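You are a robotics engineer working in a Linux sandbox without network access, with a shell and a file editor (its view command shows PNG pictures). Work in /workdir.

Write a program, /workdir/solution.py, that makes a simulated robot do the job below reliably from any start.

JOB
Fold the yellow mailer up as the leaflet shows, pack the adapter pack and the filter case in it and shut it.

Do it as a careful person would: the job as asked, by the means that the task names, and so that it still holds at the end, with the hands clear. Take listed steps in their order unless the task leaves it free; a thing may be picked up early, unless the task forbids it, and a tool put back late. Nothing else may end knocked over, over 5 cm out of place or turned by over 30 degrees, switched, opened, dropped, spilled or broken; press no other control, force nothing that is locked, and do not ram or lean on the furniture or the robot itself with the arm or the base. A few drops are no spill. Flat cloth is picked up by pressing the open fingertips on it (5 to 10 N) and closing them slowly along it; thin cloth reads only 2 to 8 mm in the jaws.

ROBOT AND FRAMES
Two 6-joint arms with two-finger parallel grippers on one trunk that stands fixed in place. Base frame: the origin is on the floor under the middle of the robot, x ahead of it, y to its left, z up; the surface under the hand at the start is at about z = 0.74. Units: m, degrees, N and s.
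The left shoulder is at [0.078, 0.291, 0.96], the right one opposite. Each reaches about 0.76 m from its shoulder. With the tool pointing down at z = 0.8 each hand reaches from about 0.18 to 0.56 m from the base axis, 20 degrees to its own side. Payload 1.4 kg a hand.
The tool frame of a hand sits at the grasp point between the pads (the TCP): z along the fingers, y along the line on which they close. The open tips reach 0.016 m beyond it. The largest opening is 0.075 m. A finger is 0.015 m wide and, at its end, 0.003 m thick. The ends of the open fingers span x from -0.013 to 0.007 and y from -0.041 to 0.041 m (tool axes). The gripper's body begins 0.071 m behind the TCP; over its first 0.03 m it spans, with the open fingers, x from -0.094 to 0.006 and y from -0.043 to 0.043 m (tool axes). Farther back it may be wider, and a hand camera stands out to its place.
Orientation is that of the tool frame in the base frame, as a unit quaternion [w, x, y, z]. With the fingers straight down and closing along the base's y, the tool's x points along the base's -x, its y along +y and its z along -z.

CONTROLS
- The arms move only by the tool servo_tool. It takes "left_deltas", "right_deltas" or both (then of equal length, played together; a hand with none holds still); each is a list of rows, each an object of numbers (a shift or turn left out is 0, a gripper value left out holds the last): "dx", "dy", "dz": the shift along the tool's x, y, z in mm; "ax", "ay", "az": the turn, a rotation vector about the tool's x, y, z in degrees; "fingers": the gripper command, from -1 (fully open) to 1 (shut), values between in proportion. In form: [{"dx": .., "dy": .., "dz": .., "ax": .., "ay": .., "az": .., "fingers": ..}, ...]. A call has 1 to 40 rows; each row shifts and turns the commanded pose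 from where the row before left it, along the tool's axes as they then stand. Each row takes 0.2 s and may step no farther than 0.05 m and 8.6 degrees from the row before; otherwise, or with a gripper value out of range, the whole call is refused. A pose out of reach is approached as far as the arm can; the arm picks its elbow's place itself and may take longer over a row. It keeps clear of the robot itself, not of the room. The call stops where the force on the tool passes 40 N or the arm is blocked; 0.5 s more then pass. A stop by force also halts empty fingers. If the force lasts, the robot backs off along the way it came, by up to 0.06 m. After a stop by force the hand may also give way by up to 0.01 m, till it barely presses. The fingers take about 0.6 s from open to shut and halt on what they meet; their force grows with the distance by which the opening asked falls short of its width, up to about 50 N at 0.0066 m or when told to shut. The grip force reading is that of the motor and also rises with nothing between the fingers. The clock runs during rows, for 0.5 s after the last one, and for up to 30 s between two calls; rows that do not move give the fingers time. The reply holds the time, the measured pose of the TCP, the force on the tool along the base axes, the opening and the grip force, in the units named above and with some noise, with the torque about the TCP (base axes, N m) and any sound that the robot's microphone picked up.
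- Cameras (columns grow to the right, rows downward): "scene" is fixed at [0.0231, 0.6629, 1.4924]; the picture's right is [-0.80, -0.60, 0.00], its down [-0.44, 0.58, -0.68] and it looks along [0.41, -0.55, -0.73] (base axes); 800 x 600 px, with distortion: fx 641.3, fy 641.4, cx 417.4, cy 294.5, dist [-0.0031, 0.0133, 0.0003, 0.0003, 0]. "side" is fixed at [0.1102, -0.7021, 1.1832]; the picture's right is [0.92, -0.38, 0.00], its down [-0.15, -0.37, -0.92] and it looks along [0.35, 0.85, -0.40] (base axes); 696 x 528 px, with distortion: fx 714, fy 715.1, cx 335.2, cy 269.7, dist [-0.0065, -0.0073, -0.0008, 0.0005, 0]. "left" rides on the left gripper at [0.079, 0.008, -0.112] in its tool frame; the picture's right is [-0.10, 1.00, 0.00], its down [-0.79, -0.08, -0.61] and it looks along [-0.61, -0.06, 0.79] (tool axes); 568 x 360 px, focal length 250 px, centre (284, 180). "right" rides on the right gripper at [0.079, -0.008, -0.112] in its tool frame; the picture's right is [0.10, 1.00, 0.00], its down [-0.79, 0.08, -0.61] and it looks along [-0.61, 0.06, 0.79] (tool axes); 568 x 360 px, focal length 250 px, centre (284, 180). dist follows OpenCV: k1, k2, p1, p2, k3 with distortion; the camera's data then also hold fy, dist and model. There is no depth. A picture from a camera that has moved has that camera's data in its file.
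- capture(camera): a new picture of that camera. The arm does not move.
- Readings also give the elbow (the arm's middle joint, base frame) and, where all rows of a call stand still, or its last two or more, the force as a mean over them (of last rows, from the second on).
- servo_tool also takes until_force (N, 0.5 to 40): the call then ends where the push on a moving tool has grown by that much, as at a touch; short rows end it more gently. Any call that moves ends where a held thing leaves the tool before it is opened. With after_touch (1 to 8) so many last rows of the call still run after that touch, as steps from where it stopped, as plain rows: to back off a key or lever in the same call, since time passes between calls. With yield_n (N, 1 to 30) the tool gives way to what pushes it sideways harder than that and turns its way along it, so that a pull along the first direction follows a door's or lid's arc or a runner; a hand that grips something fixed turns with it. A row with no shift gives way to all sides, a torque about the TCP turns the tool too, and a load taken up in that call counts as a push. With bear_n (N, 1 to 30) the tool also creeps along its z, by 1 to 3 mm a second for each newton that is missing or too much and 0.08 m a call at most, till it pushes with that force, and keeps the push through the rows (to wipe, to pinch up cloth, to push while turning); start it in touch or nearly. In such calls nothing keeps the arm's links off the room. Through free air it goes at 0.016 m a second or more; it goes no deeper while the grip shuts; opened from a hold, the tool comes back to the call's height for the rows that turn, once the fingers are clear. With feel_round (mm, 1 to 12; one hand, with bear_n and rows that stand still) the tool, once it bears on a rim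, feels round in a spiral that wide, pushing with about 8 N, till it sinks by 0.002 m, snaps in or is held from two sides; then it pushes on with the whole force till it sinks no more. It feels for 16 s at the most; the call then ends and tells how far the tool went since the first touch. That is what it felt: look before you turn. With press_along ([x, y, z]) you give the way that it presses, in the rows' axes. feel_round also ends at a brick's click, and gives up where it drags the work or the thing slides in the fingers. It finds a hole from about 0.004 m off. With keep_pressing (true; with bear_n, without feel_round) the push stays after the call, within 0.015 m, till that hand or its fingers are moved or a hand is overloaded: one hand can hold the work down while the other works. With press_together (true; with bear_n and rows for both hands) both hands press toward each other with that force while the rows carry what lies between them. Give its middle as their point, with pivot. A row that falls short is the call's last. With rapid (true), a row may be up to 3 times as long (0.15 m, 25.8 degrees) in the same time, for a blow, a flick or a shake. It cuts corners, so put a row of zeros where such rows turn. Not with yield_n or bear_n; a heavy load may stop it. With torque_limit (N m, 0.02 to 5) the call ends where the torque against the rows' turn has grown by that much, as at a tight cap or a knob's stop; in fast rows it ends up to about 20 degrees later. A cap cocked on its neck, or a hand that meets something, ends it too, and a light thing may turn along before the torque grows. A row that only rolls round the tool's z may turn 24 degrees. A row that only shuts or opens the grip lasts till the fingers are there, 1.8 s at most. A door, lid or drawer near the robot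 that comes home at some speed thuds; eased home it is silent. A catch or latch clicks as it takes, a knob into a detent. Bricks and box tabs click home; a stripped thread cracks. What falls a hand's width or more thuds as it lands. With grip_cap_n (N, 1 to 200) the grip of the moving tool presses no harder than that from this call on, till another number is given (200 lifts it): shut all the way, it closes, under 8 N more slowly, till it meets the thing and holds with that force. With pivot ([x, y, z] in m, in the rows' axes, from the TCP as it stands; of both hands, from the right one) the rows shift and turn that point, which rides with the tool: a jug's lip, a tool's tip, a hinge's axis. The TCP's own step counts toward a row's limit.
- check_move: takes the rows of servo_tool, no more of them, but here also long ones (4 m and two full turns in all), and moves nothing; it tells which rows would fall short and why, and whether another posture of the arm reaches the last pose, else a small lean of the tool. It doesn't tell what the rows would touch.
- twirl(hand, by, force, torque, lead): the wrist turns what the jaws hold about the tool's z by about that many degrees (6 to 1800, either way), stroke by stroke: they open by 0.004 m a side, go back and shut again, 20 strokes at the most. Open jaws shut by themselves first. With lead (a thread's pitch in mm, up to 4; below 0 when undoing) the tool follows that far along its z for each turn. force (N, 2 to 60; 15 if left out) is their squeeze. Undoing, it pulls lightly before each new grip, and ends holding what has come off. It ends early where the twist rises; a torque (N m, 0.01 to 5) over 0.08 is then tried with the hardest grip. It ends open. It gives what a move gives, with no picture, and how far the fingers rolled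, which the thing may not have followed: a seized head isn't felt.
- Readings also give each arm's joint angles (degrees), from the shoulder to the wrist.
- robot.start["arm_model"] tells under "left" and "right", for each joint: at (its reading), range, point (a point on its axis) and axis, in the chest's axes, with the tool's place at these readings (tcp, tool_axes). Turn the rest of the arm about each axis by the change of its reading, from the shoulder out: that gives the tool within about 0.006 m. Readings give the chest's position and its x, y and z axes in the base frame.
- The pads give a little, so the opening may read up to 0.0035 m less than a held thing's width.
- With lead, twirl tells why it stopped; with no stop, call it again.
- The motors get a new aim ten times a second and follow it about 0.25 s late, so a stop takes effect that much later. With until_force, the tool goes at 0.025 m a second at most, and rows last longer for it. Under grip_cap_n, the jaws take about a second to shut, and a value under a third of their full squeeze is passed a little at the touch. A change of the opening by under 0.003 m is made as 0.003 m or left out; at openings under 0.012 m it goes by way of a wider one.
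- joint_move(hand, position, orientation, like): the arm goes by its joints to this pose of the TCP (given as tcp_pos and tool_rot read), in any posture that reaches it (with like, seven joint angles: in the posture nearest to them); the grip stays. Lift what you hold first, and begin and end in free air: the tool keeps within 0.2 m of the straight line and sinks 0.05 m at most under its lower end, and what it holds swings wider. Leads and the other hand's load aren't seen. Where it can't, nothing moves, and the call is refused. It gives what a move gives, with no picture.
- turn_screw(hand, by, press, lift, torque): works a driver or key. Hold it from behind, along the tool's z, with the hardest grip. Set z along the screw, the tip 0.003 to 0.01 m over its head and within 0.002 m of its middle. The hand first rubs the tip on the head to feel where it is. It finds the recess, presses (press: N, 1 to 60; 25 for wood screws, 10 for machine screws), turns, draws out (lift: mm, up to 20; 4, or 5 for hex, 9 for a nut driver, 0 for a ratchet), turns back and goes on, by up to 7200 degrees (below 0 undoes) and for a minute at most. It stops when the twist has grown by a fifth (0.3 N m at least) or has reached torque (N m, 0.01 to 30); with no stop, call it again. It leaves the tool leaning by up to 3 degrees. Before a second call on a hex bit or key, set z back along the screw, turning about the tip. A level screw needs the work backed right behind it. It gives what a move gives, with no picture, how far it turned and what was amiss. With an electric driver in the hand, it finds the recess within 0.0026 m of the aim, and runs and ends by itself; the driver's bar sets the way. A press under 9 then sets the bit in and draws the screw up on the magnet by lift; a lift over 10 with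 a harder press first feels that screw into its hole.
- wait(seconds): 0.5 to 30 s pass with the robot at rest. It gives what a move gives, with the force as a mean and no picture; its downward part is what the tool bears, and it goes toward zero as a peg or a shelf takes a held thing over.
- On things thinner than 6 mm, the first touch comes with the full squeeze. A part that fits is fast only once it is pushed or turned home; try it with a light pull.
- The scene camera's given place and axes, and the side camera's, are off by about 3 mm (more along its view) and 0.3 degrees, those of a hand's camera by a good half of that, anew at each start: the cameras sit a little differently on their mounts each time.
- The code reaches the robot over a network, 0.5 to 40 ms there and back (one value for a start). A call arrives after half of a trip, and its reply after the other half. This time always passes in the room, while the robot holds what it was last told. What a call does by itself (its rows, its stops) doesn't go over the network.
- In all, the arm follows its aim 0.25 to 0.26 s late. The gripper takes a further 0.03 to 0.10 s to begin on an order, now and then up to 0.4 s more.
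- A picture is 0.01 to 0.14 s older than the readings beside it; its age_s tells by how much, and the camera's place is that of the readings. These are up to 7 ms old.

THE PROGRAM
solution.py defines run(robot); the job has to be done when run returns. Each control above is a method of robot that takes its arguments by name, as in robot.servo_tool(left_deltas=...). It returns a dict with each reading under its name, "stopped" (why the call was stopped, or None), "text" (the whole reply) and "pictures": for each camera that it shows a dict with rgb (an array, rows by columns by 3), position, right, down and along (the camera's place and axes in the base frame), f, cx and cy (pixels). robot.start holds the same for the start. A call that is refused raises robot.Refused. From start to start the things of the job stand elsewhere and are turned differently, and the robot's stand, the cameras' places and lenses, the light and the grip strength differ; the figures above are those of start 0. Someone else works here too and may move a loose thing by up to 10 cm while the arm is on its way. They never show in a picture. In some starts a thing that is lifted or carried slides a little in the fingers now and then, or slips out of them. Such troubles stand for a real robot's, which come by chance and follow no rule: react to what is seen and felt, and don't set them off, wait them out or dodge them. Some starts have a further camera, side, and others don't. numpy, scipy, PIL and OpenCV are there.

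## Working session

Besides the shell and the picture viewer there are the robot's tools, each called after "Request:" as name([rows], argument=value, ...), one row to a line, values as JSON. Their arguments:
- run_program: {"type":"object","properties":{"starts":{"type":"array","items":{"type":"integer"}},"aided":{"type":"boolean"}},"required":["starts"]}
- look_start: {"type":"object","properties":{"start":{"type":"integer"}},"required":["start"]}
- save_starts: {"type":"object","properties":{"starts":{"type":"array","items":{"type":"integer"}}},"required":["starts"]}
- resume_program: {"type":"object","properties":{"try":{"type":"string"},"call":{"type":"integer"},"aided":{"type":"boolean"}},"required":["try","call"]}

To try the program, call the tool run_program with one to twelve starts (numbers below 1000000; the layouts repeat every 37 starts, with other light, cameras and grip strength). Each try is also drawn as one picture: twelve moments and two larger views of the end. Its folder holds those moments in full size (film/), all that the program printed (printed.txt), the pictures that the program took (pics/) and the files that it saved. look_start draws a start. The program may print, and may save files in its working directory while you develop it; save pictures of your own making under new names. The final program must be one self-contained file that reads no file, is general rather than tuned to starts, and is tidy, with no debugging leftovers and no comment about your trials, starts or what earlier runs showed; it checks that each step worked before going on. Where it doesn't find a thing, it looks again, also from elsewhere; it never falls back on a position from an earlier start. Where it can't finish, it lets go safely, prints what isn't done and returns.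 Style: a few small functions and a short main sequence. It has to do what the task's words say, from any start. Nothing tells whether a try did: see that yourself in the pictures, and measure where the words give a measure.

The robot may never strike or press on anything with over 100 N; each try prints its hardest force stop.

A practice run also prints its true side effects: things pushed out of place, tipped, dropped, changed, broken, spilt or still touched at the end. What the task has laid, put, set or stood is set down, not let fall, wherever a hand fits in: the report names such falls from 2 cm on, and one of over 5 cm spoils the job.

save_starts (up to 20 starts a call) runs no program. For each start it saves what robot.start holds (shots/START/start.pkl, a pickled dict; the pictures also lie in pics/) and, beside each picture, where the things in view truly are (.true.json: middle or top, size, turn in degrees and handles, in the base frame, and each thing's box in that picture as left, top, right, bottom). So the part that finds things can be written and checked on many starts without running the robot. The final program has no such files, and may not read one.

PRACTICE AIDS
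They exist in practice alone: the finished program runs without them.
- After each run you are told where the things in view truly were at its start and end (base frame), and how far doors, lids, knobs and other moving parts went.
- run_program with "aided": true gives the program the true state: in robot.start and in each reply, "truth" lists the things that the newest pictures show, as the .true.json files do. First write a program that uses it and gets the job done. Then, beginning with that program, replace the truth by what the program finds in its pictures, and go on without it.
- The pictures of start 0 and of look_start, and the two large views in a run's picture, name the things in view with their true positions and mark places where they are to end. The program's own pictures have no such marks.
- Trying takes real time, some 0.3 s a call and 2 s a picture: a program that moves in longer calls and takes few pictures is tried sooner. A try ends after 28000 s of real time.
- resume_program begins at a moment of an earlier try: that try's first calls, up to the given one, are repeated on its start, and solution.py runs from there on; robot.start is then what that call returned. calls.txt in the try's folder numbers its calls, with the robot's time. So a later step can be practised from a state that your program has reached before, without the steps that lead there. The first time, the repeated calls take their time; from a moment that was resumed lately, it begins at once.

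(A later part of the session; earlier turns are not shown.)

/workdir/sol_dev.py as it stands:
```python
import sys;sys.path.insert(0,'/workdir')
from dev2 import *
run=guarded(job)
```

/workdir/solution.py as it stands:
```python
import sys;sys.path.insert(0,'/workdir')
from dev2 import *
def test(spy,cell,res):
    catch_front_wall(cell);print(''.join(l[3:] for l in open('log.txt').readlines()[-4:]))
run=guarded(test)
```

Request:
resume_program(try="runs/089_start18", call=81, aided=true)

```text
start 18: the program ran to its end; ended at 120 s after 8 calls; force stops 0; side effects: none; picture: runs/097_start18/film.png
truly, at the start (base frame, m): yellow mailer middle [0.438, 0.139, 0.741], turned -117.0 degrees; adapter pack middle [0.598, -0.159, 0.753], turned -113.0 degrees; yellow mailer inside top [0.441, 0.137, 0.743], turned -117.0 degrees; filter case middle [0.515, -0.124, 0.752], turned -113.0 degrees; yellow mailer front wall middle [0.361, 0.179, 0.741], turned to 0.0 degrees (shut 90.0, open 0.0); yellow mailer right front ear middle [0.311, 0.08, 0.741], turned to -0.0 degrees (shut 90.0, open 0.0); yellow mailer left front ear middle [0.412, 0.276, 0.741], turned to -0.0 degrees (shut 90.0, open 0.0); yellow mailer right outer wall middle [0.383, 0.033, 0.741], turned to -0.0 degrees (shut 90.0, open 0.0); yellow mailer right wall top middle [0.368, 0.003, 0.741], turned to 0.0 degrees (shut 90.0, open 0.0); yellow mailer right inner wall middle [0.352, -0.027, 0.741], turned to 0.0 degrees (shut 90.0, open 0.0); yellow mailer left outer wall middle [0.492, 0.245, 0.741], turned to -0.0 degrees (shut 90.0, open 0.0); yellow mailer back wall middle [0.515, 0.099, 0.741], turned to -0.0 degrees (shut 90.0, open 0.0); yellow mailer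 left wall top middle [0.508, 0.275, 0.741], turned to 0.0 degrees (shut 90.0, open 0.0); yellow mailer right back ear middle [0.463, 0.002, 0.741], turned to 0.0 degrees (shut 90.0, open 0.0); yellow mailer left inner wall middle [0.523, 0.304, 0.741], turned to 0.0 degrees (shut 90.0, open 0.0); yellow mailer left back ear middle [0.564, 0.197, 0.741], turned to 0.0 degrees (shut 90.0, open 0.0)
truly, at the end (base frame, m): yellow mailer middle [0.406, 0.159, 0.742], turned -85.0 degrees; adapter pack middle [0.598, -0.159, 0.753], turned -113.0 degrees; yellow mailer inside top [0.41, 0.159, 0.743], turned -85.0 degrees; filter case middle [0.515, -0.124, 0.752], turned -113.0 degrees; yellow mailer front wall middle [0.32, 0.152, 0.747], turned to 10.0 degrees (shut 90.0, open 0.0); yellow mailer left front ear middle [0.313, 0.262, 0.747], turned to 0.2 degrees (shut 90.0, open 0.0); yellow mailer left outer wall middle [0.397, 0.278, 0.742], turned to 0.2 degrees (shut 90.0, open 0.0); yellow mailer right front ear middle [0.33, 0.043, 0.747], turned to 0.2 degrees (shut 90.0, open 0.0); yellow mailer left wall top middle [0.394, 0.311, 0.742], turned to 0.1 degrees (shut 90.0, open 0.0); yellow mailer right outer wall middle [0.416, 0.04, 0.742], turned to 0.0 degrees (shut 90.0, open 0.0); yellow mailer back wall middle [0.493, 0.166, 0.742], turned to 0.0 degrees (shut 90.0, open 0.0); yellow mailer left inner wall middle [0.391, 0.344, 0.742], turned to 0.0 degrees (shut 90.0, open 0.0); yellow mailer left back ear middle [0.483, 0.275, 0.742], turned to 0.3 degrees (shut 90.0, open 0.0); yellow mailer right wall top middle [0.419, 0.007, 0.742], turned to 0.1 degrees (shut 90.0, open 0.0); yellow mailer right back ear middle [0.501, 0.056, 0.742], turned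 to 0.3 degrees (shut 90.0, open 0.0); yellow mailer right inner wall middle [0.421, -0.027, 0.742], turned to 0.0 degrees (shut 90.0, open 0.0)
truly, parts that move: yellow mailer front wall turns from 90 (shut) to 0 (open) degrees: 0 at the start, 0 to 10 on the way, 10 at the end; yellow mailer right front ear turns from 90 (shut) to 0 (open) degrees: -0 at the start, -0 to 0.2 on the way, 0.2 at the end; yellow mailer left front ear turns from 90 (shut) to 0 (open) degrees: -0 at the start, -0 to 0.2 on the way, 0.2 at the end; yellow mailer right outer wall turns from 90 (shut) to 0 (open) degrees: -0 at the start, -0 to -0 on the way, 0 at the end; yellow mailer right wall top turns from 90 (shut) to 0 (open) degrees: 0 at the start, 0 to 0.1 on the way, 0.1 at the end; yellow mailer right inner wall turns from 90 (shut) to 0 (open) degrees: 0 at the start, 0 to 0 on the way, 0 at the end; yellow mailer left outer wall turns from 90 (shut) to 0 (open) degrees: -0 at the start, -0 to 0.3 on the way, 0.2 at the end; yellow mailer back wall turns from 90 (shut) to 0 (open) degrees: -0 at the start, -0 to -0 on the way, 0 at the end
resumed at (1, 'lay_out') 81
catch_front_wall:905 L[-84,27,2][2,2,5]w70F[-5,-3,14]  fw=1 
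catch_front_wall:907 L[-84,27,4][3,5,9]w70F[-4,-4,24]  fw=6 
catch_front_wall:907 L[-78,26,16][-24,12,20]w57F[-1,-2,20]  fw=10 M=(406,159,5,0,0) 
catch_front_wall:908 L[-80,25,80][0,0,0]w75F[1,0,-2]  M=(406,159,5,1,0)
```

Request:
resume_program(try="runs/081_start3", call=78, aided=true)

```text
start 3: the program ran to its end; ended at 137 s after 8 calls; force stops 0; side effects: none; picture: runs/098_start3/film.png
truly, at the start (base frame, m): yellow mailer middle [0.515, 0.279, 0.741], turned -90.0 degrees; adapter pack middle [0.462, -0.115, 0.753], turned 92.0 degrees; yellow mailer inside top [0.519, 0.279, 0.743], turned -90.0 degrees; filter case middle [0.552, -0.112, 0.752], turned 92.0 degrees; yellow mailer left front ear middle [0.429, 0.389, 0.741], turned to -0.0 degrees (shut 90.0, open 0.0); yellow mailer left inner wall middle [0.514, 0.465, 0.741], turned to 0.0 degrees (shut 90.0, open 0.0); yellow mailer left wall top middle [0.514, 0.432, 0.741], turned to 0.0 degrees (shut 90.0, open 0.0); yellow mailer left outer wall middle [0.514, 0.398, 0.741], turned to -0.0 degrees (shut 90.0, open 0.0); yellow mailer front wall middle [0.428, 0.279, 0.741], turned to 0.0 degrees (shut 90.0, open 0.0); goods tray middle [0.507, -0.113, 0.746], turned 92.0 degrees; yellow mailer left back ear middle [0.6, 0.389, 0.741], turned to 0.0 degrees (shut 90.0, open 0.0)
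truly, at the end (base frame, m): yellow mailer middle [0.432, 0.194, 0.742], turned -83.0 degrees; adapter pack middle [0.462, -0.115, 0.753], turned 92.0 degrees; yellow mailer inside top [0.436, 0.194, 0.743], turned -83.0 degrees; filter case middle [0.552, -0.112, 0.752], turned 92.0 degrees; yellow mailer front wall middle [0.346, 0.184, 0.746], turned to 8.9 degrees (shut 90.0, open 0.0); yellow mailer left front ear middle [0.335, 0.293, 0.746], turned to 0.1 degrees (shut 90.0, open 0.0); yellow mailer left outer wall middle [0.419, 0.312, 0.742], turned to 0.0 degrees (shut 90.0, open 0.0); yellow mailer right front ear middle [0.36, 0.075, 0.746], turned to 0.1 degrees (shut 90.0, open 0.0); yellow mailer left wall top middle [0.415, 0.346, 0.742], turned to 0.1 degrees (shut 90.0, open 0.0); yellow mailer right outer wall middle [0.445, 0.076, 0.742], turned to 0.2 degrees (shut 90.0, open 0.0); yellow mailer back wall middle [0.519, 0.204, 0.742], turned to -0.0 degrees (shut 90.0, open 0.0); yellow mailer left inner wall middle [0.411, 0.379, 0.742], turned to 0.0 degrees (shut 90.0, open 0.0); yellow mailer left back ear middle [0.505, 0.313, 0.742], turned to 0.1 degrees (shut 90.0, open 0.0); yellow mailer right wall top middle [0.449, 0.042, 0.742], turned to 0.2 degrees (shut 90.0, open 0.0); yellow mailer right back ear middle [0.53, 0.094, 0.742], turned to 0.2 degrees (shut 90.0, open 0.0); yellow mailer right inner wall middle [0.453, 0.009, 0.742], turned to -0.0 degrees (shut 90.0, open 0.0)
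truly, parts that move: yellow mailer left front ear turns from 90 (shut) to 0 (open) degrees: -0 at the start, -0 to 0.1 on the way, 0.1 at the end; yellow mailer left inner wall turns from 90 (shut) to 0 (open) degrees: 0 at the start, 0 to 0 on the way, 0 at the end; yellow mailer left wall top turns from 90 (shut) to 0 (open) degrees: 0 at the start, 0 to 0.1 on the way, 0.1 at the end; yellow mailer left outer wall turns from 90 (shut) to 0 (open) degrees: -0 at the start, -0 to -0 on the way, 0 at the end; yellow mailer front wall turns from 90 (shut) to 0 (open) degrees: 0 at the start, 0 to 8.9 on the way, 8.9 at the end; yellow mailer left back ear turns from 90 (shut) to 0 (open) degrees: 0 at the start, 0 to 0.1 on the way, 0.1 at the end; yellow mailer right front ear turns from 90 (shut) to 0 (open) degrees: 0.1 at the start, 0.1 to 0.1 on the way, 0.1 at the end; yellow mailer right outer wall turns from 90 (shut) to 0 (open) degrees: 0.3 at the start, 0.2 to 0.3 on the way, 0.2 at the end
resumed at (1, 'lay_out') 78
catch_front_wall:905 L[-84,26,0][4,1,5]w69F[-4,-2,13]  fw=1 
catch_front_wall:907 L[-86,26,2][4,4,9]w64F[-2,-3,25]  fw=8 
catch_front_wall:907 L[-79,25,14][-24,11,20]w60F[-2,-2,18]  fw=9 M=(432,194,7,1,0) 
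catch_front_wall:908 L[-79,24,78][1,-1,0]w75F[0,-1,-3]
```

```bash
cd /workdir && cp sol_dev.py solution.py && cp final.py old/final_098.py && sed -n 14,28p src/f_fold.py; ls v | head -50 | tr '\n' ' '
```

```text
def catch_front_wall(cell):
    """Pin the floor with one finger, hook the front wall's edge with the other and roll the hand."""
    hand, stop = cell.left, at(-46, 25, CARD, -90, 0, 0, OPEN, 1, 12)
    park(cell, cell.right)
    stop[2] = press(cell, hand, stop, 45) + 0.5
    cell.move({hand: [changed(stop, roll=2)] * 2}, speed=50)
    cell.move({hand: [changed(stop, roll=2, gap=gap) for gap in [66] * 4 + [62] * 6]}, grip_cap_n=5)
    for squeeze, angles in ((6, (-1, 1, 3)), (12, (3, 7, 12, 17, 22, 27))):
        cell.move({hand: [changed(stop, roll=-a, push=24, gap=58) for a in angles]}, grip_cap_n=squeeze, may_slip=True)
    cell.move({hand: [changed(stop, roll=-27, push=20)] * 2 + [above(changed(stop, roll=-27), z) for z in (28, 60)]},
              grip_cap_n=200, may_slip=True)
    cell.fold['front wall'] = 10

a.png b.png c.png f15.png lid1.png r2.png r26.png r7.png s1.txt s2.txt top0.png top1.png 
```

Request:
run_program(starts=[1110,1111,1112,1115,1116,1117,1119,1122,1132,1134,1138,1143], aided=true)

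```text
start 1110: the program ran to its end; ended at 574 s after 274 calls; force stops 0; side effects: none; picture: runs/099_start1110/film.png
truly, at the start (base frame, m): yellow mailer middle [0.395, 0.176, 0.741], turned -80.0 degrees; adapter pack middle [0.385, -0.105, 0.753], turned -3.0 degrees; yellow mailer inside top [0.399, 0.177, 0.743], turned -80.0 degrees; filter case middle [0.379, -0.195, 0.752], turned -3.0 degrees; yellow mailer front wall middle [0.309, 0.161, 0.741], turned to 0.0 degrees (shut 90.0, open 0.0); yellow mailer right front ear middle [0.33, 0.053, 0.741], turned to -0.0 degrees (shut 90.0, open 0.0); yellow mailer right outer wall middle [0.416, 0.059, 0.741], turned to -0.0 degrees (shut 90.0, open 0.0); yellow mailer left front ear middle [0.291, 0.27, 0.741], turned to -0.0 degrees (shut 90.0, open 0.0); yellow mailer right wall top middle [0.421, 0.026, 0.741], turned to 0.0 degrees (shut 90.0, open 0.0); yellow mailer left outer wall middle [0.374, 0.294, 0.741], turned to -0.0 degrees (shut 90.0, open 0.0); yellow mailer right inner wall middle [0.427, -0.007, 0.741], turned to 0.0 degrees (shut 90.0, open 0.0); yellow mailer back wall middle [0.48, 0.192, 0.741], turned to -0.0 degrees (shut 90.0, open 0.0); yellow mailer right back ear middle [0.498, 0.083, 0.741], turned to 0.0 degrees (shut 90.0, open 0.0); yellow mailer left wall top middle [0.368, 0.327, 0.741], turned to 0.0 degrees (shut 90.0, open 0.0); yellow mailer left back ear middle [0.46, 0.3, 0.741], turned to 0.0 degrees (shut 90.0, open 0.0); yellow mailer left inner wall middle [0.362, 0.36, 0.741], turned to 0.0 degrees (shut 90.0, open 0.0)
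truly, at the end (base frame, m): yellow mailer middle [0.404, 0.144, 0.741], turned -81.0 degrees; adapter pack middle [0.394, 0.183, 0.752], turned -80.0 degrees; yellow mailer inside top [0.408, 0.145, 0.743], turned -81.0 degrees; filter case middle [0.407, 0.115, 0.751], turned 11.0 degrees; yellow mailer left wall top middle [0.39, 0.228, 0.803], turned to 83.6 degrees (shut 90.0, open 0.0); yellow mailer right wall top middle [0.418, 0.06, 0.803], turned to 82.9 degrees (shut 90.0, open 0.0); yellow mailer left front ear middle [0.359, 0.223, 0.771], turned to 89.5 degrees (shut 90.0, open 0.0); yellow mailer left outer wall middle [0.39, 0.232, 0.772], turned to 89.6 degrees (shut 90.0, open 0.0); yellow mailer right outer wall middle [0.419, 0.057, 0.772], turned to 89.6 degrees (shut 90.0, open 0.0); yellow mailer left lid wing middle [0.392, 0.219, 0.778], turned to 92.5 degrees (shut 90.0, open 0.0); yellow mailer left inner wall middle [0.391, 0.225, 0.773], turned to 95.6 degrees (shut 90.0, open 0.0); yellow mailer right lid wing middle [0.417, 0.069, 0.778], turned to 92.2 degrees (shut 90.0, open 0.0); yellow mailer right inner wall middle [0.418, 0.064, 0.773], turned to 96.4 degrees (shut 90.0, open 0.0); yellow mailer left back ear middle [0.421, 0.233, 0.77], turned to 89.5 degrees (shut 90.0, open 0.0); yellow mailer right back ear middle [0.449, 0.065, 0.77], turned to 89.5 degrees (shut 90.0, open 0.0); goods tray middle [0.382, -0.15, 0.746], turned -3.0 degrees
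truly, parts that move: yellow mailer front wall turns from 90 (shut) to 0 (open) degrees: 0 at the start, 0 to 142.4 on the way, 89.2 at the end; yellow mailer right front ear turns from 90 (shut) to 0 (open) degrees: -0 at the start, -16.7 to 143.4 on the way, 89.5 at the end; yellow mailer right outer wall turns from 90 (shut) to 0 (open) degrees: -0 at the start, -0.1 to 90.4 on the way, 89.6 at the end; yellow mailer left front ear turns from 90 (shut) to 0 (open) degrees: -0 at the start, -16.7 to 145.2 on the way, 89.5 at the end; yellow mailer right wall top turns from 90 (shut) to 0 (open) degrees: 0 at the start, -0.7 to 99.7 on the way, 82.9 at the end; yellow mailer left outer wall turns from 90 (shut) to 0 (open) degrees: -0 at the start, -0.1 to 90.4 on the way, 89.6 at the end; yellow mailer right inner wall turns from 90 (shut) to 0 (open) degrees: 0 at the start, -0.1 to 110.8 on the way, 96.4 at the end; yellow mailer back wall turns from 90 (shut) to 0 (open) degrees: -0 at the start, -0.2 to 155.1 on the way, 91.2 at the end
  solved 2.5 [5, 5] [396.6 170.7   9.8] [395. 176.  10.]
  solved 1.9 [5, 5] [396.8 169.8   9.6] [395. 176.  10.]

start 1111: the program ran to its end; ended at 656 s after 320 calls; force stops 0; side effects: none; picture: runs/099_start1111/film.png
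truly, at the start (base frame, m): yellow mailer middle [0.32, 0.228, 0.741], turned -113.0 degrees; adapter pack middle [0.388, -0.13, 0.753], turned -173.0 degrees; yellow mailer inside top [0.324, 0.226, 0.743], turned -113.0 degrees; filter case middle [0.376, -0.041, 0.752], turned -173.0 degrees; yellow mailer front wall middle [0.241, 0.262, 0.741], turned to 0.0 degrees (shut 90.0, open 0.0); yellow mailer back wall middle [0.4, 0.193, 0.741], turned to -0.0 degrees (shut 90.0, open 0.0); yellow mailer left outer wall middle [0.367, 0.337, 0.741], turned to -0.0 degrees (shut 90.0, open 0.0); yellow mailer right outer wall middle [0.273, 0.118, 0.741], turned to -0.0 degrees (shut 90.0, open 0.0); yellow mailer left back ear middle [0.443, 0.295, 0.741], turned to 0.0 degrees (shut 90.0, open 0.0); yellow mailer left front ear middle [0.285, 0.362, 0.741], turned to -0.0 degrees (shut 90.0, open 0.0); yellow mailer right back ear middle [0.356, 0.093, 0.741], turned to 0.0 degrees (shut 90.0, open 0.0); yellow mailer right front ear middle [0.198, 0.16, 0.741], turned to -0.0 degrees (shut 90.0, open 0.0); yellow mailer left wall top middle [0.381, 0.368, 0.741], turned to 0.0 degrees (shut 90.0, open 0.0); yellow mailer right wall top middle [0.26, 0.087, 0.741], turned to 0.0 degrees (shut 90.0, open 0.0); yellow mailer lid middle [0.479, 0.159, 0.741], turned to -0.0 degrees (shut 90.0, open 0.0); yellow mailer left inner wall middle [0.394, 0.399, 0.741], turned to 0.0 degrees (shut 90.0, open 0.0)
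truly, at the end (base frame, m): yellow mailer middle [0.413, 0.135, 0.741], turned -81.0 degrees; adapter pack middle [0.406, 0.171, 0.752], turned 100.0 degrees; yellow mailer inside top [0.417, 0.136, 0.743], turned -81.0 degrees; filter case middle [0.422, 0.102, 0.751], turned -171.0 degrees; yellow mailer right wall top middle [0.426, 0.051, 0.803], turned to 82.6 degrees (shut 90.0, open 0.0); yellow mailer left wall top middle [0.401, 0.219, 0.803], turned to 82.9 degrees (shut 90.0, open 0.0); yellow mailer right front ear middle [0.395, 0.046, 0.771], turned to 89.5 degrees (shut 90.0, open 0.0); yellow mailer right outer wall middle [0.427, 0.048, 0.772], turned to 89.6 degrees (shut 90.0, open 0.0); goods tray middle [0.382, -0.086, 0.746], turned -173.0 degrees; yellow mailer right lid wing middle [0.426, 0.059, 0.778], turned to 89.0 degrees (shut 90.0, open 0.0); yellow mailer left front ear middle [0.369, 0.215, 0.771], turned to 89.5 degrees (shut 90.0, open 0.0); yellow mailer right inner wall middle [0.426, 0.055, 0.773], turned to 96.7 degrees (shut 90.0, open 0.0); yellow mailer left outer wall middle [0.4, 0.223, 0.772], turned to 89.6 degrees (shut 90.0, open 0.0); yellow mailer left lid wing middle [0.402, 0.212, 0.778], turned to 89.0 degrees (shut 90.0, open 0.0); yellow mailer left inner wall middle [0.401, 0.216, 0.773], turned to 96.4 degrees (shut 90.0, open 0.0); yellow mailer right back ear middle [0.457, 0.056, 0.77], turned to 89.5 degrees (shut 90.0, open 0.0)
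truly, parts that move: yellow mailer front wall turns from 90 (shut) to 0 (open) degrees: 0 at the start, 0 to 140.9 on the way, 89.2 at the end; yellow mailer back wall turns from 90 (shut) to 0 (open) degrees: -0 at the start, -0.2 to 154.2 on the way, 91.2 at the end; yellow mailer left outer wall turns from 90 (shut) to 0 (open) degrees: -0 at the start, -0 to 90.4 on the way, 89.6 at the end; yellow mailer right outer wall turns from 90 (shut) to 0 (open) degrees: -0 at the start, -0.3 to 90.4 on the way, 89.6 at the end; yellow mailer left back ear turns from 90 (shut) to 0 (open) degrees: 0 at the start, -51.8 to 138.6 on the way, 89.5 at the end; yellow mailer left front ear turns from 90 (shut) to 0 (open) degrees: -0 at the start, -12.5 to 141.7 on the way, 89.5 at the end; yellow mailer right back ear turns from 90 (shut) to 0 (open) degrees: 0 at the start, -52.1 to 138.8 on the way, 89.5 at the end; yellow mailer right front ear turns from 90 (shut) to 0 (open) degrees: -0 at the start, -12.5 to 141.2 on the way, 89.5 at the end
  solved 2.0 [5, 5] [315.4 230.5 -23.5] [320. 228. -23.]
slide the mailer within reach x4
  solved 2.7 [5, 5] [398.2 252.9   8.5] [404. 249.   9.]

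start 1112: the program ran to its end; ended at 319 s after 164 calls; force stops 2, the hardest at 40 N; side effects: none; picture: runs/099_start1112/film.png
truly, at the start (base frame, m): yellow mailer middle [0.417, 0.047, 0.741], turned -94.0 degrees; adapter pack middle [0.597, -0.298, 0.753], turned 158.0 degrees; yellow mailer inside top [0.421, 0.047, 0.743], turned -94.0 degrees; filter case middle [0.631, -0.215, 0.752], turned 158.0 degrees; yellow mailer front wall middle [0.33, 0.053, 0.741], turned to 0.0 degrees (shut 90.0, open 0.0); yellow mailer left front ear middle [0.339, 0.163, 0.741], turned to -0.0 degrees (shut 90.0, open 0.0); yellow mailer left outer wall middle [0.426, 0.166, 0.741], turned to -0.0 degrees (shut 90.0, open 0.0); yellow mailer left wall top middle [0.428, 0.199, 0.741], turned to 0.0 degrees (shut 90.0, open 0.0); yellow mailer right front ear middle [0.323, -0.056, 0.741], turned to -0.0 degrees (shut 90.0, open 0.0); yellow mailer left inner wall middle [0.431, 0.233, 0.741], turned to 0.0 degrees (shut 90.0, open 0.0); yellow mailer back wall middle [0.504, 0.04, 0.741], turned to -0.0 degrees (shut 90.0, open 0.0); yellow mailer right outer wall middle [0.408, -0.072, 0.741], turned to -0.0 degrees (shut 90.0, open 0.0); yellow mailer left back ear middle [0.51, 0.15, 0.741], turned to 0.0 degrees (shut 90.0, open 0.0); yellow mailer right wall top middle [0.405, -0.105, 0.741], turned to 0.0 degrees (shut 90.0, open 0.0); yellow mailer right back ear middle [0.494, -0.069, 0.741], turned to 0.0 degrees (shut 90.0, open 0.0); yellow mailer right inner wall middle [0.403, -0.139, 0.741], turned to 0.0 degrees (shut 90.0, open 0.0)
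truly, at the end (base frame, m): yellow mailer middle [0.401, 0.127, 0.742], turned -87.0 degrees; adapter pack middle [0.597, -0.298, 0.753], turned 158.0 degrees; yellow mailer inside top [0.405, 0.127, 0.743], turned -87.0 degrees; filter case middle [0.631, -0.215, 0.752], turned 158.0 degrees; yellow mailer left front ear middle [0.325, 0.233, 0.767], turned to -0.2 degrees (shut 90.0, open 0.0); yellow mailer right front ear middle [0.337, 0.014, 0.767], turned to -0.2 degrees (shut 90.0, open 0.0); yellow mailer right wall top middle [0.41, -0.025, 0.742], turned to -0.3 degrees (shut 90.0, open 0.0); yellow mailer right outer wall middle [0.408, 0.008, 0.742], turned to 0.0 degrees (shut 90.0, open 0.0); yellow mailer left outer wall middle [0.395, 0.246, 0.742], turned to 0.2 degrees (shut 90.0, open 0.0); yellow mailer left wall top middle [0.393, 0.28, 0.742], turned to 0.0 degrees (shut 90.0, open 0.0); yellow mailer right inner wall middle [0.412, -0.059, 0.741], turned to 0.3 degrees (shut 90.0, open 0.0); yellow mailer left inner wall middle [0.391, 0.313, 0.742], turned to -0.0 degrees (shut 90.0, open 0.0); yellow mailer front wall middle [0.33, 0.123, 0.768], turned to 61.4 degrees (shut 90.0, open 0.0); yellow mailer right back ear middle [0.493, 0.022, 0.742], turned to 0.2 degrees (shut 90.0, open 0.0); yellow mailer left back ear middle [0.481, 0.242, 0.742], turned to 0.2 degrees (shut 90.0, open 0.0); yellow mailer back wall middle [0.488, 0.132, 0.742], turned to 0.0 degrees (shut 90.0, open 0.0)
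truly, parts that move: yellow mailer front wall turns from 90 (shut) to 0 (open) degrees: 0 at the start, 0 to 140.1 on the way, 61.4 at the end; yellow mailer left front ear turns from 90 (shut) to 0 (open) degrees: -0 at the start, -10.9 to 0.2 on the way, -0.2 at the end; yellow mailer left outer wall turns from 90 (shut) to 0 (open) degrees: -0 at the start, -0 to 0.7 on the way, 0.2 at the end; yellow mailer left wall top turns from 90 (shut) to 0 (open) degrees: 0 at the start, 0 to 0.1 on the way, 0 at the end; yellow mailer right front ear turns from 90 (shut) to 0 (open) degrees: -0 at the start, -10.9 to 0.3 on the way, -0.2 at the end; yellow mailer left inner wall turns from 90 (shut) to 0 (open) degrees: 0 at the start, 0 to 0 on the way, -0 at the end; yellow mailer back wall turns from 90 (shut) to 0 (open) degrees: -0 at the start, -1.3 to 0.1 on the way, 0 at the end; yellow mailer right outer wall turns from 90 (shut) to 0 (open) degrees: -0 at the start, -0 to 0.5 on the way, 0 at the end
  solved 1.6 [5, 5] [411.6  46.4  -4.1] [417.  47.  -4.]
  !STOP 53 drag stopped in row 7 (left hand): the force on the tool passed its limit at 40 N (the readings are from 
slide the mailer within reach: the arm stopped: stopped in row 7 (left hand): the force on the tool passed its limit at 40 N (the readings are from after the stop); the commanded pose is now the measured one
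slide the mailer within reach x4
  solved 2.8 [5, 5] [402.2 136.3  10.3] [409. 135.  10.]
  !STOP 115 raise_back_wall stopped in row 5 (left hand): the force on the tool passed its limit at 40 N (the readings are from 
fold the back wall: the arm stopped: stopped in row 5 (left hand): the force on the tool passed its limit at 40 N (the readings are from after the stop); the commanded pose is now the measured one
fold the back wall x3
ENDED Failed('could not fold the back wall') ['job:90', 'raise_walls:1456', 'achieve:97', 'achieve:1435']

start 1115: the program ran to its end; ended at 614 s after 294 calls; force stops 0; side effects: none; picture: runs/099_start1115/film.png
truly, at the start (base frame, m): yellow mailer middle [0.488, 0.282, 0.741], turned -80.0 degrees; adapter pack middle [0.527, -0.118, 0.753], turned 108.0 degrees; yellow mailer inside top [0.492, 0.283, 0.743], turned -80.0 degrees; filter case middle [0.612, -0.089, 0.752], turned 108.0 degrees; yellow mailer left inner wall middle [0.456, 0.465, 0.741], turned to 0.0 degrees (shut 90.0, open 0.0); yellow mailer left front ear middle [0.385, 0.376, 0.741], turned to -0.0 degrees (shut 90.0, open 0.0); yellow mailer left wall top middle [0.462, 0.433, 0.741], turned to 0.0 degrees (shut 90.0, open 0.0); yellow mailer left outer wall middle [0.467, 0.399, 0.741], turned to -0.0 degrees (shut 90.0, open 0.0); teal t-shirt middle [0.719, -0.382, 0.79], its own corners (two of the hem, then the upper outer ends) [[0.676, -0.48, 0.746], [0.694, -0.448, 0.745], [0.759, -0.479, 0.775], [0.744, -0.478, 0.748]], the middle of its top edge [0.74, -0.323, 0.823], 12% lying open; yellow mailer left back ear middle [0.553, 0.405, 0.741], turned to 0.0 degrees (shut 90.0, open 0.0); yellow mailer front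 wall middle [0.402, 0.267, 0.741], turned to 0.0 degrees (shut 90.0, open 0.0); washing basket middle [0.725, -0.378, 0.775], turned 180.0 degrees
truly, at the end (base frame, m): yellow mailer middle [0.398, 0.159, 0.741], turned -78.0 degrees; adapter pack middle [0.385, 0.192, 0.752], turned 103.0 degrees; yellow mailer inside top [0.402, 0.16, 0.743], turned -78.0 degrees; filter case middle [0.402, 0.122, 0.751], turned 104.0 degrees; yellow mailer left wall top middle [0.38, 0.242, 0.803], turned to 83.5 degrees (shut 90.0, open 0.0); yellow mailer right wall top middle [0.416, 0.075, 0.803], turned to 81.8 degrees (shut 90.0, open 0.0); yellow mailer left front ear middle [0.349, 0.235, 0.771], turned to 89.5 degrees (shut 90.0, open 0.0); yellow mailer right front ear middle [0.385, 0.069, 0.771], turned to 89.5 degrees (shut 90.0, open 0.0); yellow mailer left outer wall middle [0.38, 0.245, 0.772], turned to 89.6 degrees (shut 90.0, open 0.0); yellow mailer left lid wing middle [0.383, 0.232, 0.778], turned to 94.8 degrees (shut 90.0, open 0.0); yellow mailer left inner wall middle [0.381, 0.238, 0.773], turned to 95.8 degrees (shut 90.0, open 0.0); yellow mailer right outer wall middle [0.417, 0.072, 0.772], turned to 89.6 degrees (shut 90.0, open 0.0); yellow mailer right lid wing middle [0.415, 0.084, 0.778], turned to 90.1 degrees (shut 90.0, open 0.0); yellow mailer right inner wall middle [0.415, 0.079, 0.773], turned to 97.5 degrees (shut 90.0, open 0.0); yellow mailer left back ear middle [0.41, 0.248, 0.77], turned to 89.5 degrees (shut 90.0, open 0.0); yellow mailer right back ear middle [0.446, 0.082, 0.77], turned to 89.5 degrees (shut 90.0, open 0.0)
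truly, parts that move: yellow mailer left inner wall turns from 90 (shut) to 0 (open) degrees: 0 at the start, 0 to 109.4 on the way, 95.8 at the end; yellow mailer left front ear turns from 90 (shut) to 0 (open) degrees: -0 at the start, -14 to 143.4 on the way, 89.5 at the end; yellow mailer left wall top turns from 90 (shut) to 0 (open) degrees: 0 at the start, -0.5 to 99.1 on the way, 83.5 at the end; yellow mailer left outer wall turns from 90 (shut) to 0 (open) degrees: -0 at the start, -0.1 to 90.4 on the way, 89.6 at the end; yellow mailer left back ear turns from 90 (shut) to 0 (open) degrees: 0 at the start, -53.7 to 142.1 on the way, 89.5 at the end; yellow mailer front wall turns from 90 (shut) to 0 (open) degrees: 0 at the start, 0 to 141.6 on the way, 89.2 at the end; yellow mailer right front ear turns from 90 (shut) to 0 (open) degrees: -0 at the start, -14 to 144.6 on the way, 89.5 at the end; yellow mailer back wall turns from 90 (shut) to 0 (open) degrees: -0 at the start, -0.2 to 154.7 on the way, 91.2 at the end
  solved 3.4 [5, 5] [483.1 284.5  10.2] [488. 282.  10.]
slide the mailer within reach x2
  solved 2.4 [5, 5] [392.1 158.   11.1] [397. 154.  11.]

start 1116: the program ran to its end; ended at 616 s after 296 calls; force stops 0; side effects: none; picture: runs/099_start1116/film.png
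truly, at the start (base frame, m): yellow mailer middle [0.401, 0.219, 0.741], turned -87.0 degrees; adapter pack middle [0.326, -0.053, 0.753], turned 76.0 degrees; yellow mailer inside top [0.405, 0.219, 0.743], turned -87.0 degrees; filter case middle [0.414, -0.075, 0.752], turned 76.0 degrees; yellow mailer front wall middle [0.314, 0.214, 0.741], turned to 0.0 degrees (shut 90.0, open 0.0); yellow mailer right front ear middle [0.321, 0.105, 0.741], turned to -0.0 degrees (shut 90.0, open 0.0); yellow mailer left front ear middle [0.309, 0.324, 0.741], turned to -0.0 degrees (shut 90.0, open 0.0); yellow mailer right outer wall middle [0.407, 0.1, 0.741], turned to -0.0 degrees (shut 90.0, open 0.0); yellow mailer left outer wall middle [0.394, 0.338, 0.741], turned to -0.0 degrees (shut 90.0, open 0.0); yellow mailer back wall middle [0.488, 0.224, 0.741], turned to -0.0 degrees (shut 90.0, open 0.0); yellow mailer right wall top middle [0.409, 0.067, 0.741], turned to 0.0 degrees (shut 90.0, open 0.0); yellow mailer left wall top middle [0.392, 0.372, 0.741], turned to 0.0 degrees (shut 90.0, open 0.0); yellow mailer right back ear middle [0.492, 0.114, 0.741], turned to 0.0 degrees (shut 90.0, open 0.0); yellow mailer left back ear middle [0.48, 0.334, 0.741], turned to 0.0 degrees (shut 90.0, open 0.0); yellow mailer right inner wall middle [0.411, 0.033, 0.741], turned to 0.0 degrees (shut 90.0, open 0.0); yellow mailer left inner wall middle [0.391, 0.405, 0.741], turned to 0.0 degrees (shut 90.0, open 0.0)
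truly, at the end (base frame, m): yellow mailer middle [0.41, 0.138, 0.741], turned -82.0 degrees; adapter pack middle [0.403, 0.173, 0.752], turned 100.0 degrees; yellow mailer inside top [0.414, 0.139, 0.743], turned -82.0 degrees; filter case middle [0.413, 0.098, 0.751], turned 99.0 degrees; yellow mailer right wall top middle [0.423, 0.054, 0.803], turned to 83.8 degrees (shut 90.0, open 0.0); yellow mailer left wall top middle [0.398, 0.223, 0.803], turned to 82.4 degrees (shut 90.0, open 0.0); yellow mailer right front ear middle [0.391, 0.049, 0.771], turned to 89.5 degrees (shut 90.0, open 0.0); yellow mailer left front ear middle [0.366, 0.218, 0.771], turned to 89.5 degrees (shut 90.0, open 0.0); goods tray middle [0.37, -0.064, 0.746], turned 76.0 degrees; yellow mailer right outer wall middle [0.423, 0.051, 0.772], turned to 89.6 degrees (shut 90.0, open 0.0); yellow mailer left outer wall middle [0.397, 0.226, 0.772], turned to 89.6 degrees (shut 90.0, open 0.0); yellow mailer right lid wing middle [0.422, 0.062, 0.778], turned to 90.7 degrees (shut 90.0, open 0.0); yellow mailer left lid wing middle [0.399, 0.215, 0.778], turned to 89.3 degrees (shut 90.0, open 0.0); yellow mailer right inner wall middle [0.422, 0.058, 0.773], turned to 95.5 degrees (shut 90.0, open 0.0); yellow mailer left inner wall middle [0.398, 0.219, 0.773], turned to 96.9 degrees (shut 90.0, open 0.0); yellow mailer right back ear middle [0.453, 0.059, 0.77], turned to 89.5 degrees (shut 90.0, open 0.0)
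truly, parts that move: yellow mailer front wall turns from 90 (shut) to 0 (open) degrees: 0 at the start, 0 to 139.6 on the way, 89.2 at the end; yellow mailer right front ear turns from 90 (shut) to 0 (open) degrees: -0 at the start, -9.8 to 141.3 on the way, 89.5 at the end; yellow mailer left front ear turns from 90 (shut) to 0 (open) degrees: -0 at the start, -9.8 to 140.8 on the way, 89.5 at the end; yellow mailer right outer wall turns from 90 (shut) to 0 (open) degrees: -0 at the start, -1.1 to 90.4 on the way, 89.6 at the end; yellow mailer left outer wall turns from 90 (shut) to 0 (open) degrees: -0 at the start, -0 to 90.4 on the way, 89.6 at the end; yellow mailer back wall turns from 90 (shut) to 0 (open) degrees: -0 at the start, -0.2 to 153.3 on the way, 91.2 at the end; yellow mailer right wall top turns from 90 (shut) to 0 (open) degrees: 0 at the start, -0.7 to 99.6 on the way, 83.8 at the end; yellow mailer left wall top turns from 90 (shut) to 0 (open) degrees: 0 at the start, -0.4 to 98.9 on the way, 82.4 at the end
  solved 2.8 [5, 5] [398.5 219.1   3. ] [401. 219.   3.]
  solved 2.6 [5, 5] [400.2 219.1   7.5] [401. 220.   8.]

start 1117: the program ran to its end; ended at 625 s after 308 calls; force stops 0; side effects: none; picture: runs/099_start1117/film.png
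truly, at the start (base frame, m): yellow mailer middle [0.469, 0.296, 0.741], turned -105.0 degrees; adapter pack middle [0.456, -0.083, 0.753], turned -72.0 degrees; yellow mailer inside top [0.473, 0.295, 0.743], turned -105.0 degrees; filter case middle [0.371, -0.111, 0.752], turned -72.0 degrees; yellow mailer right front ear middle [0.358, 0.212, 0.741], turned to -0.0 degrees (shut 90.0, open 0.0); yellow mailer front wall middle [0.385, 0.319, 0.741], turned to 0.0 degrees (shut 90.0, open 0.0); yellow mailer right outer wall middle [0.438, 0.181, 0.741], turned to -0.0 degrees (shut 90.0, open 0.0); yellow mailer right wall top middle [0.429, 0.148, 0.741], turned to 0.0 degrees (shut 90.0, open 0.0); yellow mailer right inner wall middle [0.421, 0.116, 0.741], turned to 0.0 degrees (shut 90.0, open 0.0); yellow mailer right back ear middle [0.523, 0.168, 0.741], turned to 0.0 degrees (shut 90.0, open 0.0); yellow mailer left front ear middle [0.415, 0.424, 0.741], turned to -0.0 degrees (shut 90.0, open 0.0); yellow mailer back wall middle [0.553, 0.273, 0.741], turned to -0.0 degrees (shut 90.0, open 0.0); yellow mailer left outer wall middle [0.5, 0.411, 0.741], turned to -0.0 degrees (shut 90.0, open 0.0); yellow mailer left wall top middle [0.508, 0.444, 0.741], turned to 0.0 degrees (shut 90.0, open 0.0); yellow mailer right lid wing middle [0.61, 0.155, 0.741], turned to 0.0 degrees (shut 90.0, open 0.0); yellow mailer left back ear middle [0.58, 0.38, 0.741], turned to 0.0 degrees (shut 90.0, open 0.0)
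truly, at the end (base frame, m): yellow mailer middle [0.401, 0.146, 0.741], turned -80.0 degrees; adapter pack middle [0.392, 0.181, 0.752], turned -79.0 degrees; yellow mailer inside top [0.405, 0.147, 0.743], turned -80.0 degrees; filter case middle [0.403, 0.112, 0.751], turned -79.0 degrees; yellow mailer left wall top middle [0.386, 0.23, 0.803], turned to 83.7 degrees (shut 90.0, open 0.0); yellow mailer right wall top middle [0.415, 0.062, 0.803], turned to 82.7 degrees (shut 90.0, open 0.0); yellow mailer left front ear middle [0.355, 0.225, 0.771], turned to 89.5 degrees (shut 90.0, open 0.0); yellow mailer right front ear middle [0.383, 0.057, 0.771], turned to 89.5 degrees (shut 90.0, open 0.0); yellow mailer left outer wall middle [0.386, 0.233, 0.772], turned to 89.6 degrees (shut 90.0, open 0.0); yellow mailer right outer wall middle [0.415, 0.059, 0.772], turned to 89.6 degrees (shut 90.0, open 0.0); yellow mailer left lid wing middle [0.389, 0.222, 0.778], turned to 91.5 degrees (shut 90.0, open 0.0); yellow mailer left inner wall middle [0.387, 0.226, 0.773], turned to 95.6 degrees (shut 90.0, open 0.0); yellow mailer right lid wing middle [0.414, 0.071, 0.778], turned to 92.5 degrees (shut 90.0, open 0.0); yellow mailer right inner wall middle [0.414, 0.066, 0.773], turned to 96.6 degrees (shut 90.0, open 0.0); goods tray middle [0.413, -0.097, 0.746], turned -72.0 degrees; yellow mailer right back ear middle [0.445, 0.067, 0.77], turned to 89.5 degrees (shut 90.0, open 0.0)
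truly, parts that move: yellow mailer right front ear turns from 90 (shut) to 0 (open) degrees: -0 at the start, -7.2 to 141.6 on the way, 89.5 at the end; yellow mailer front wall turns from 90 (shut) to 0 (open) degrees: 0 at the start, 0 to 138.4 on the way, 89.2 at the end; yellow mailer right outer wall turns from 90 (shut) to 0 (open) degrees: -0 at the start, -0.1 to 90.4 on the way, 89.6 at the end; yellow mailer right wall top turns from 90 (shut) to 0 (open) degrees: 0 at the start, -0.6 to 99.5 on the way, 82.7 at the end; yellow mailer right inner wall turns from 90 (shut) to 0 (open) degrees: 0 at the start, 0 to 111.1 on the way, 96.6 at the end; yellow mailer right back ear turns from 90 (shut) to 0 (open) degrees: 0 at the start, -54.8 to 139.7 on the way, 89.5 at the end; yellow mailer left front ear turns from 90 (shut) to 0 (open) degrees: -0 at the start, -7.2 to 147.6 on the way, 89.5 at the end; yellow mailer back wall turns from 90 (shut) to 0 (open) degrees: -0 at the start, -0.2 to 155 on the way, 91.2 at the end
  solved 2.6 [5, 5] [475.8 291.9 -15.7] [469. 296. -15.]
slide the mailer within reach x3
  solved 2.5 [5, 5] [396.9 201.7  12.9] [389. 207.  14.]

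start 1119: the program ran to its end; ended at 679 s after 328 calls; force stops 1, the hardest at 40 N; side effects: none; picture: runs/099_start1119/film.png
truly, at the start (base frame, m): yellow mailer middle [0.389, 0.179, 0.741], turned -98.0 degrees; adapter pack middle [0.305, -0.13, 0.753], turned 93.0 degrees; yellow mailer inside top [0.393, 0.178, 0.743], turned -98.0 degrees; filter case middle [0.394, -0.126, 0.752], turned 93.0 degrees; goods tray middle [0.349, -0.128, 0.746], turned 93.0 degrees; yellow mailer right inner wall middle [0.365, -0.006, 0.741], turned to 0.0 degrees (shut 90.0, open 0.0); yellow mailer front wall middle [0.303, 0.19, 0.741], turned to 0.0 degrees (shut 90.0, open 0.0); yellow mailer right wall top middle [0.369, 0.027, 0.741], turned to 0.0 degrees (shut 90.0, open 0.0); yellow mailer left front ear middle [0.319, 0.299, 0.741], turned to -0.0 degrees (shut 90.0, open 0.0); yellow mailer left outer wall middle [0.405, 0.297, 0.741], turned to -0.0 degrees (shut 90.0, open 0.0); yellow mailer left wall top middle [0.409, 0.33, 0.741], turned to 0.0 degrees (shut 90.0, open 0.0); yellow mailer right outer wall middle [0.374, 0.061, 0.741], turned to -0.0 degrees (shut 90.0, open 0.0); yellow mailer back wall middle [0.476, 0.167, 0.741], turned to -0.0 degrees (shut 90.0, open 0.0); yellow mailer right front ear middle [0.29, 0.081, 0.741], turned to -0.0 degrees (shut 90.0, open 0.0); yellow mailer left back ear middle [0.489, 0.276, 0.741], turned to 0.0 degrees (shut 90.0, open 0.0); yellow mailer left inner wall middle [0.414, 0.363, 0.741], turned to 0.0 degrees (shut 90.0, open 0.0)
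truly, at the end (base frame, m): yellow mailer middle [0.409, 0.138, 0.741], turned -79.0 degrees; adapter pack middle [0.404, 0.174, 0.752], turned 101.0 degrees; yellow mailer inside top [0.413, 0.139, 0.743], turned -79.0 degrees; filter case middle [0.416, 0.103, 0.751], turned 101.0 degrees; yellow mailer left wall top middle [0.393, 0.221, 0.803], turned to 83.5 degrees (shut 90.0, open 0.0); yellow mailer right wall top middle [0.426, 0.054, 0.803], turned to 81.4 degrees (shut 90.0, open 0.0); yellow mailer left front ear middle [0.361, 0.215, 0.771], turned to 89.5 degrees (shut 90.0, open 0.0); yellow mailer right front ear middle [0.394, 0.048, 0.771], turned to 89.5 degrees (shut 90.0, open 0.0); yellow mailer left outer wall middle [0.392, 0.225, 0.772], turned to 89.6 degrees (shut 90.0, open 0.0); yellow mailer left lid wing middle [0.395, 0.213, 0.778], turned to 92.2 degrees (shut 90.0, open 0.0); yellow mailer right outer wall middle [0.426, 0.051, 0.772], turned to 89.6 degrees (shut 90.0, open 0.0); yellow mailer left inner wall middle [0.394, 0.218, 0.773], turned to 95.7 degrees (shut 90.0, open 0.0); yellow mailer right lid wing middle [0.425, 0.062, 0.778], turned to 90.4 degrees (shut 90.0, open 0.0); yellow mailer right inner wall middle [0.425, 0.058, 0.774], turned to 97.8 degrees (shut 90.0, open 0.0); yellow mailer left back ear middle [0.423, 0.227, 0.77], turned to 89.5 degrees (shut 90.0, open 0.0); goods tray middle [0.35, -0.128, 0.746], turned 93.0 degrees
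truly, parts that move: yellow mailer right inner wall turns from 90 (shut) to 0 (open) degrees: 0 at the start, -0.1 to 104.7 on the way, 97.8 at the end; yellow mailer front wall turns from 90 (shut) to 0 (open) degrees: 0 at the start, 0 to 140 on the way, 89.2 at the end; yellow mailer right wall top turns from 90 (shut) to 0 (open) degrees: 0 at the start, -0.6 to 99.3 on the way, 81.4 at the end; yellow mailer left front ear turns from 90 (shut) to 0 (open) degrees: -0 at the start, -10.6 to 143.1 on the way, 89.5 at the end; yellow mailer left outer wall turns from 90 (shut) to 0 (open) degrees: -0 at the start, -0.1 to 90.4 on the way, 89.6 at the end; yellow mailer left wall top turns from 90 (shut) to 0 (open) degrees: 0 at the start, -0.4 to 99.1 on the way, 83.5 at the end; yellow mailer right outer wall turns from 90 (shut) to 0 (open) degrees: -0 at the start, -0.2 to 90.4 on the way, 89.6 at the end; yellow mailer back wall turns from 90 (shut) to 0 (open) degrees: -0 at the start, -0.2 to 155.2 on the way, 91.2 at the end
  solved 2.8 [5, 5] [384.8 180.5  -7.5] [389. 179.  -8.]
  solved 2.0 [5, 5] [384.1 180.9   7.5] [390. 180.   8.]
fold the front wall x3
  !STOP 175 roll_side stopped in row 4 (left hand): the force on the tool passed its limit at 40 N (the readings are from 
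lock the right side: the arm stopped: stopped in row 4 (left hand): the force on the tool passed its limit at 40 N (the readings are from after the stop); the commanded pose is now the measured one
lock the right side x2

start 1122: the program ran to its end; ended at 677 s after 326 calls; force stops 0; side effects: none; picture: runs/099_start1122/film.png
truly, at the start (base frame, m): yellow mailer middle [0.411, 0.013, 0.741], turned -83.0 degrees; adapter pack middle [0.29, -0.295, 0.753], turned 73.0 degrees; yellow mailer inside top [0.415, 0.013, 0.743], turned -83.0 degrees; filter case middle [0.376, -0.321, 0.752], turned 73.0 degrees; goods tray middle [0.333, -0.308, 0.746], turned 73.0 degrees; yellow mailer right front ear middle [0.339, -0.107, 0.741], turned to -0.0 degrees (shut 90.0, open 0.0); yellow mailer right inner wall middle [0.433, -0.172, 0.741], turned to 0.0 degrees (shut 90.0, open 0.0); yellow mailer right wall top middle [0.429, -0.139, 0.741], turned to 0.0 degrees (shut 90.0, open 0.0); yellow mailer right outer wall middle [0.425, -0.105, 0.741], turned to -0.0 degrees (shut 90.0, open 0.0); yellow mailer front wall middle [0.325, 0.002, 0.741], turned to 0.0 degrees (shut 90.0, open 0.0); yellow mailer right back ear middle [0.509, -0.086, 0.741], turned to 0.0 degrees (shut 90.0, open 0.0); yellow mailer left inner wall middle [0.388, 0.198, 0.741], turned to 0.0 degrees (shut 90.0, open 0.0); yellow mailer left wall top middle [0.392, 0.164, 0.741], turned to 0.0 degrees (shut 90.0, open 0.0); yellow mailer back wall middle [0.497, 0.023, 0.741], turned to -0.0 degrees (shut 90.0, open 0.0); yellow mailer left outer wall middle [0.396, 0.131, 0.741], turned to -0.0 degrees (shut 90.0, open 0.0); yellow mailer right lid wing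 middle [0.595, -0.065, 0.741], turned to 0.0 degrees (shut 90.0, open 0.0)
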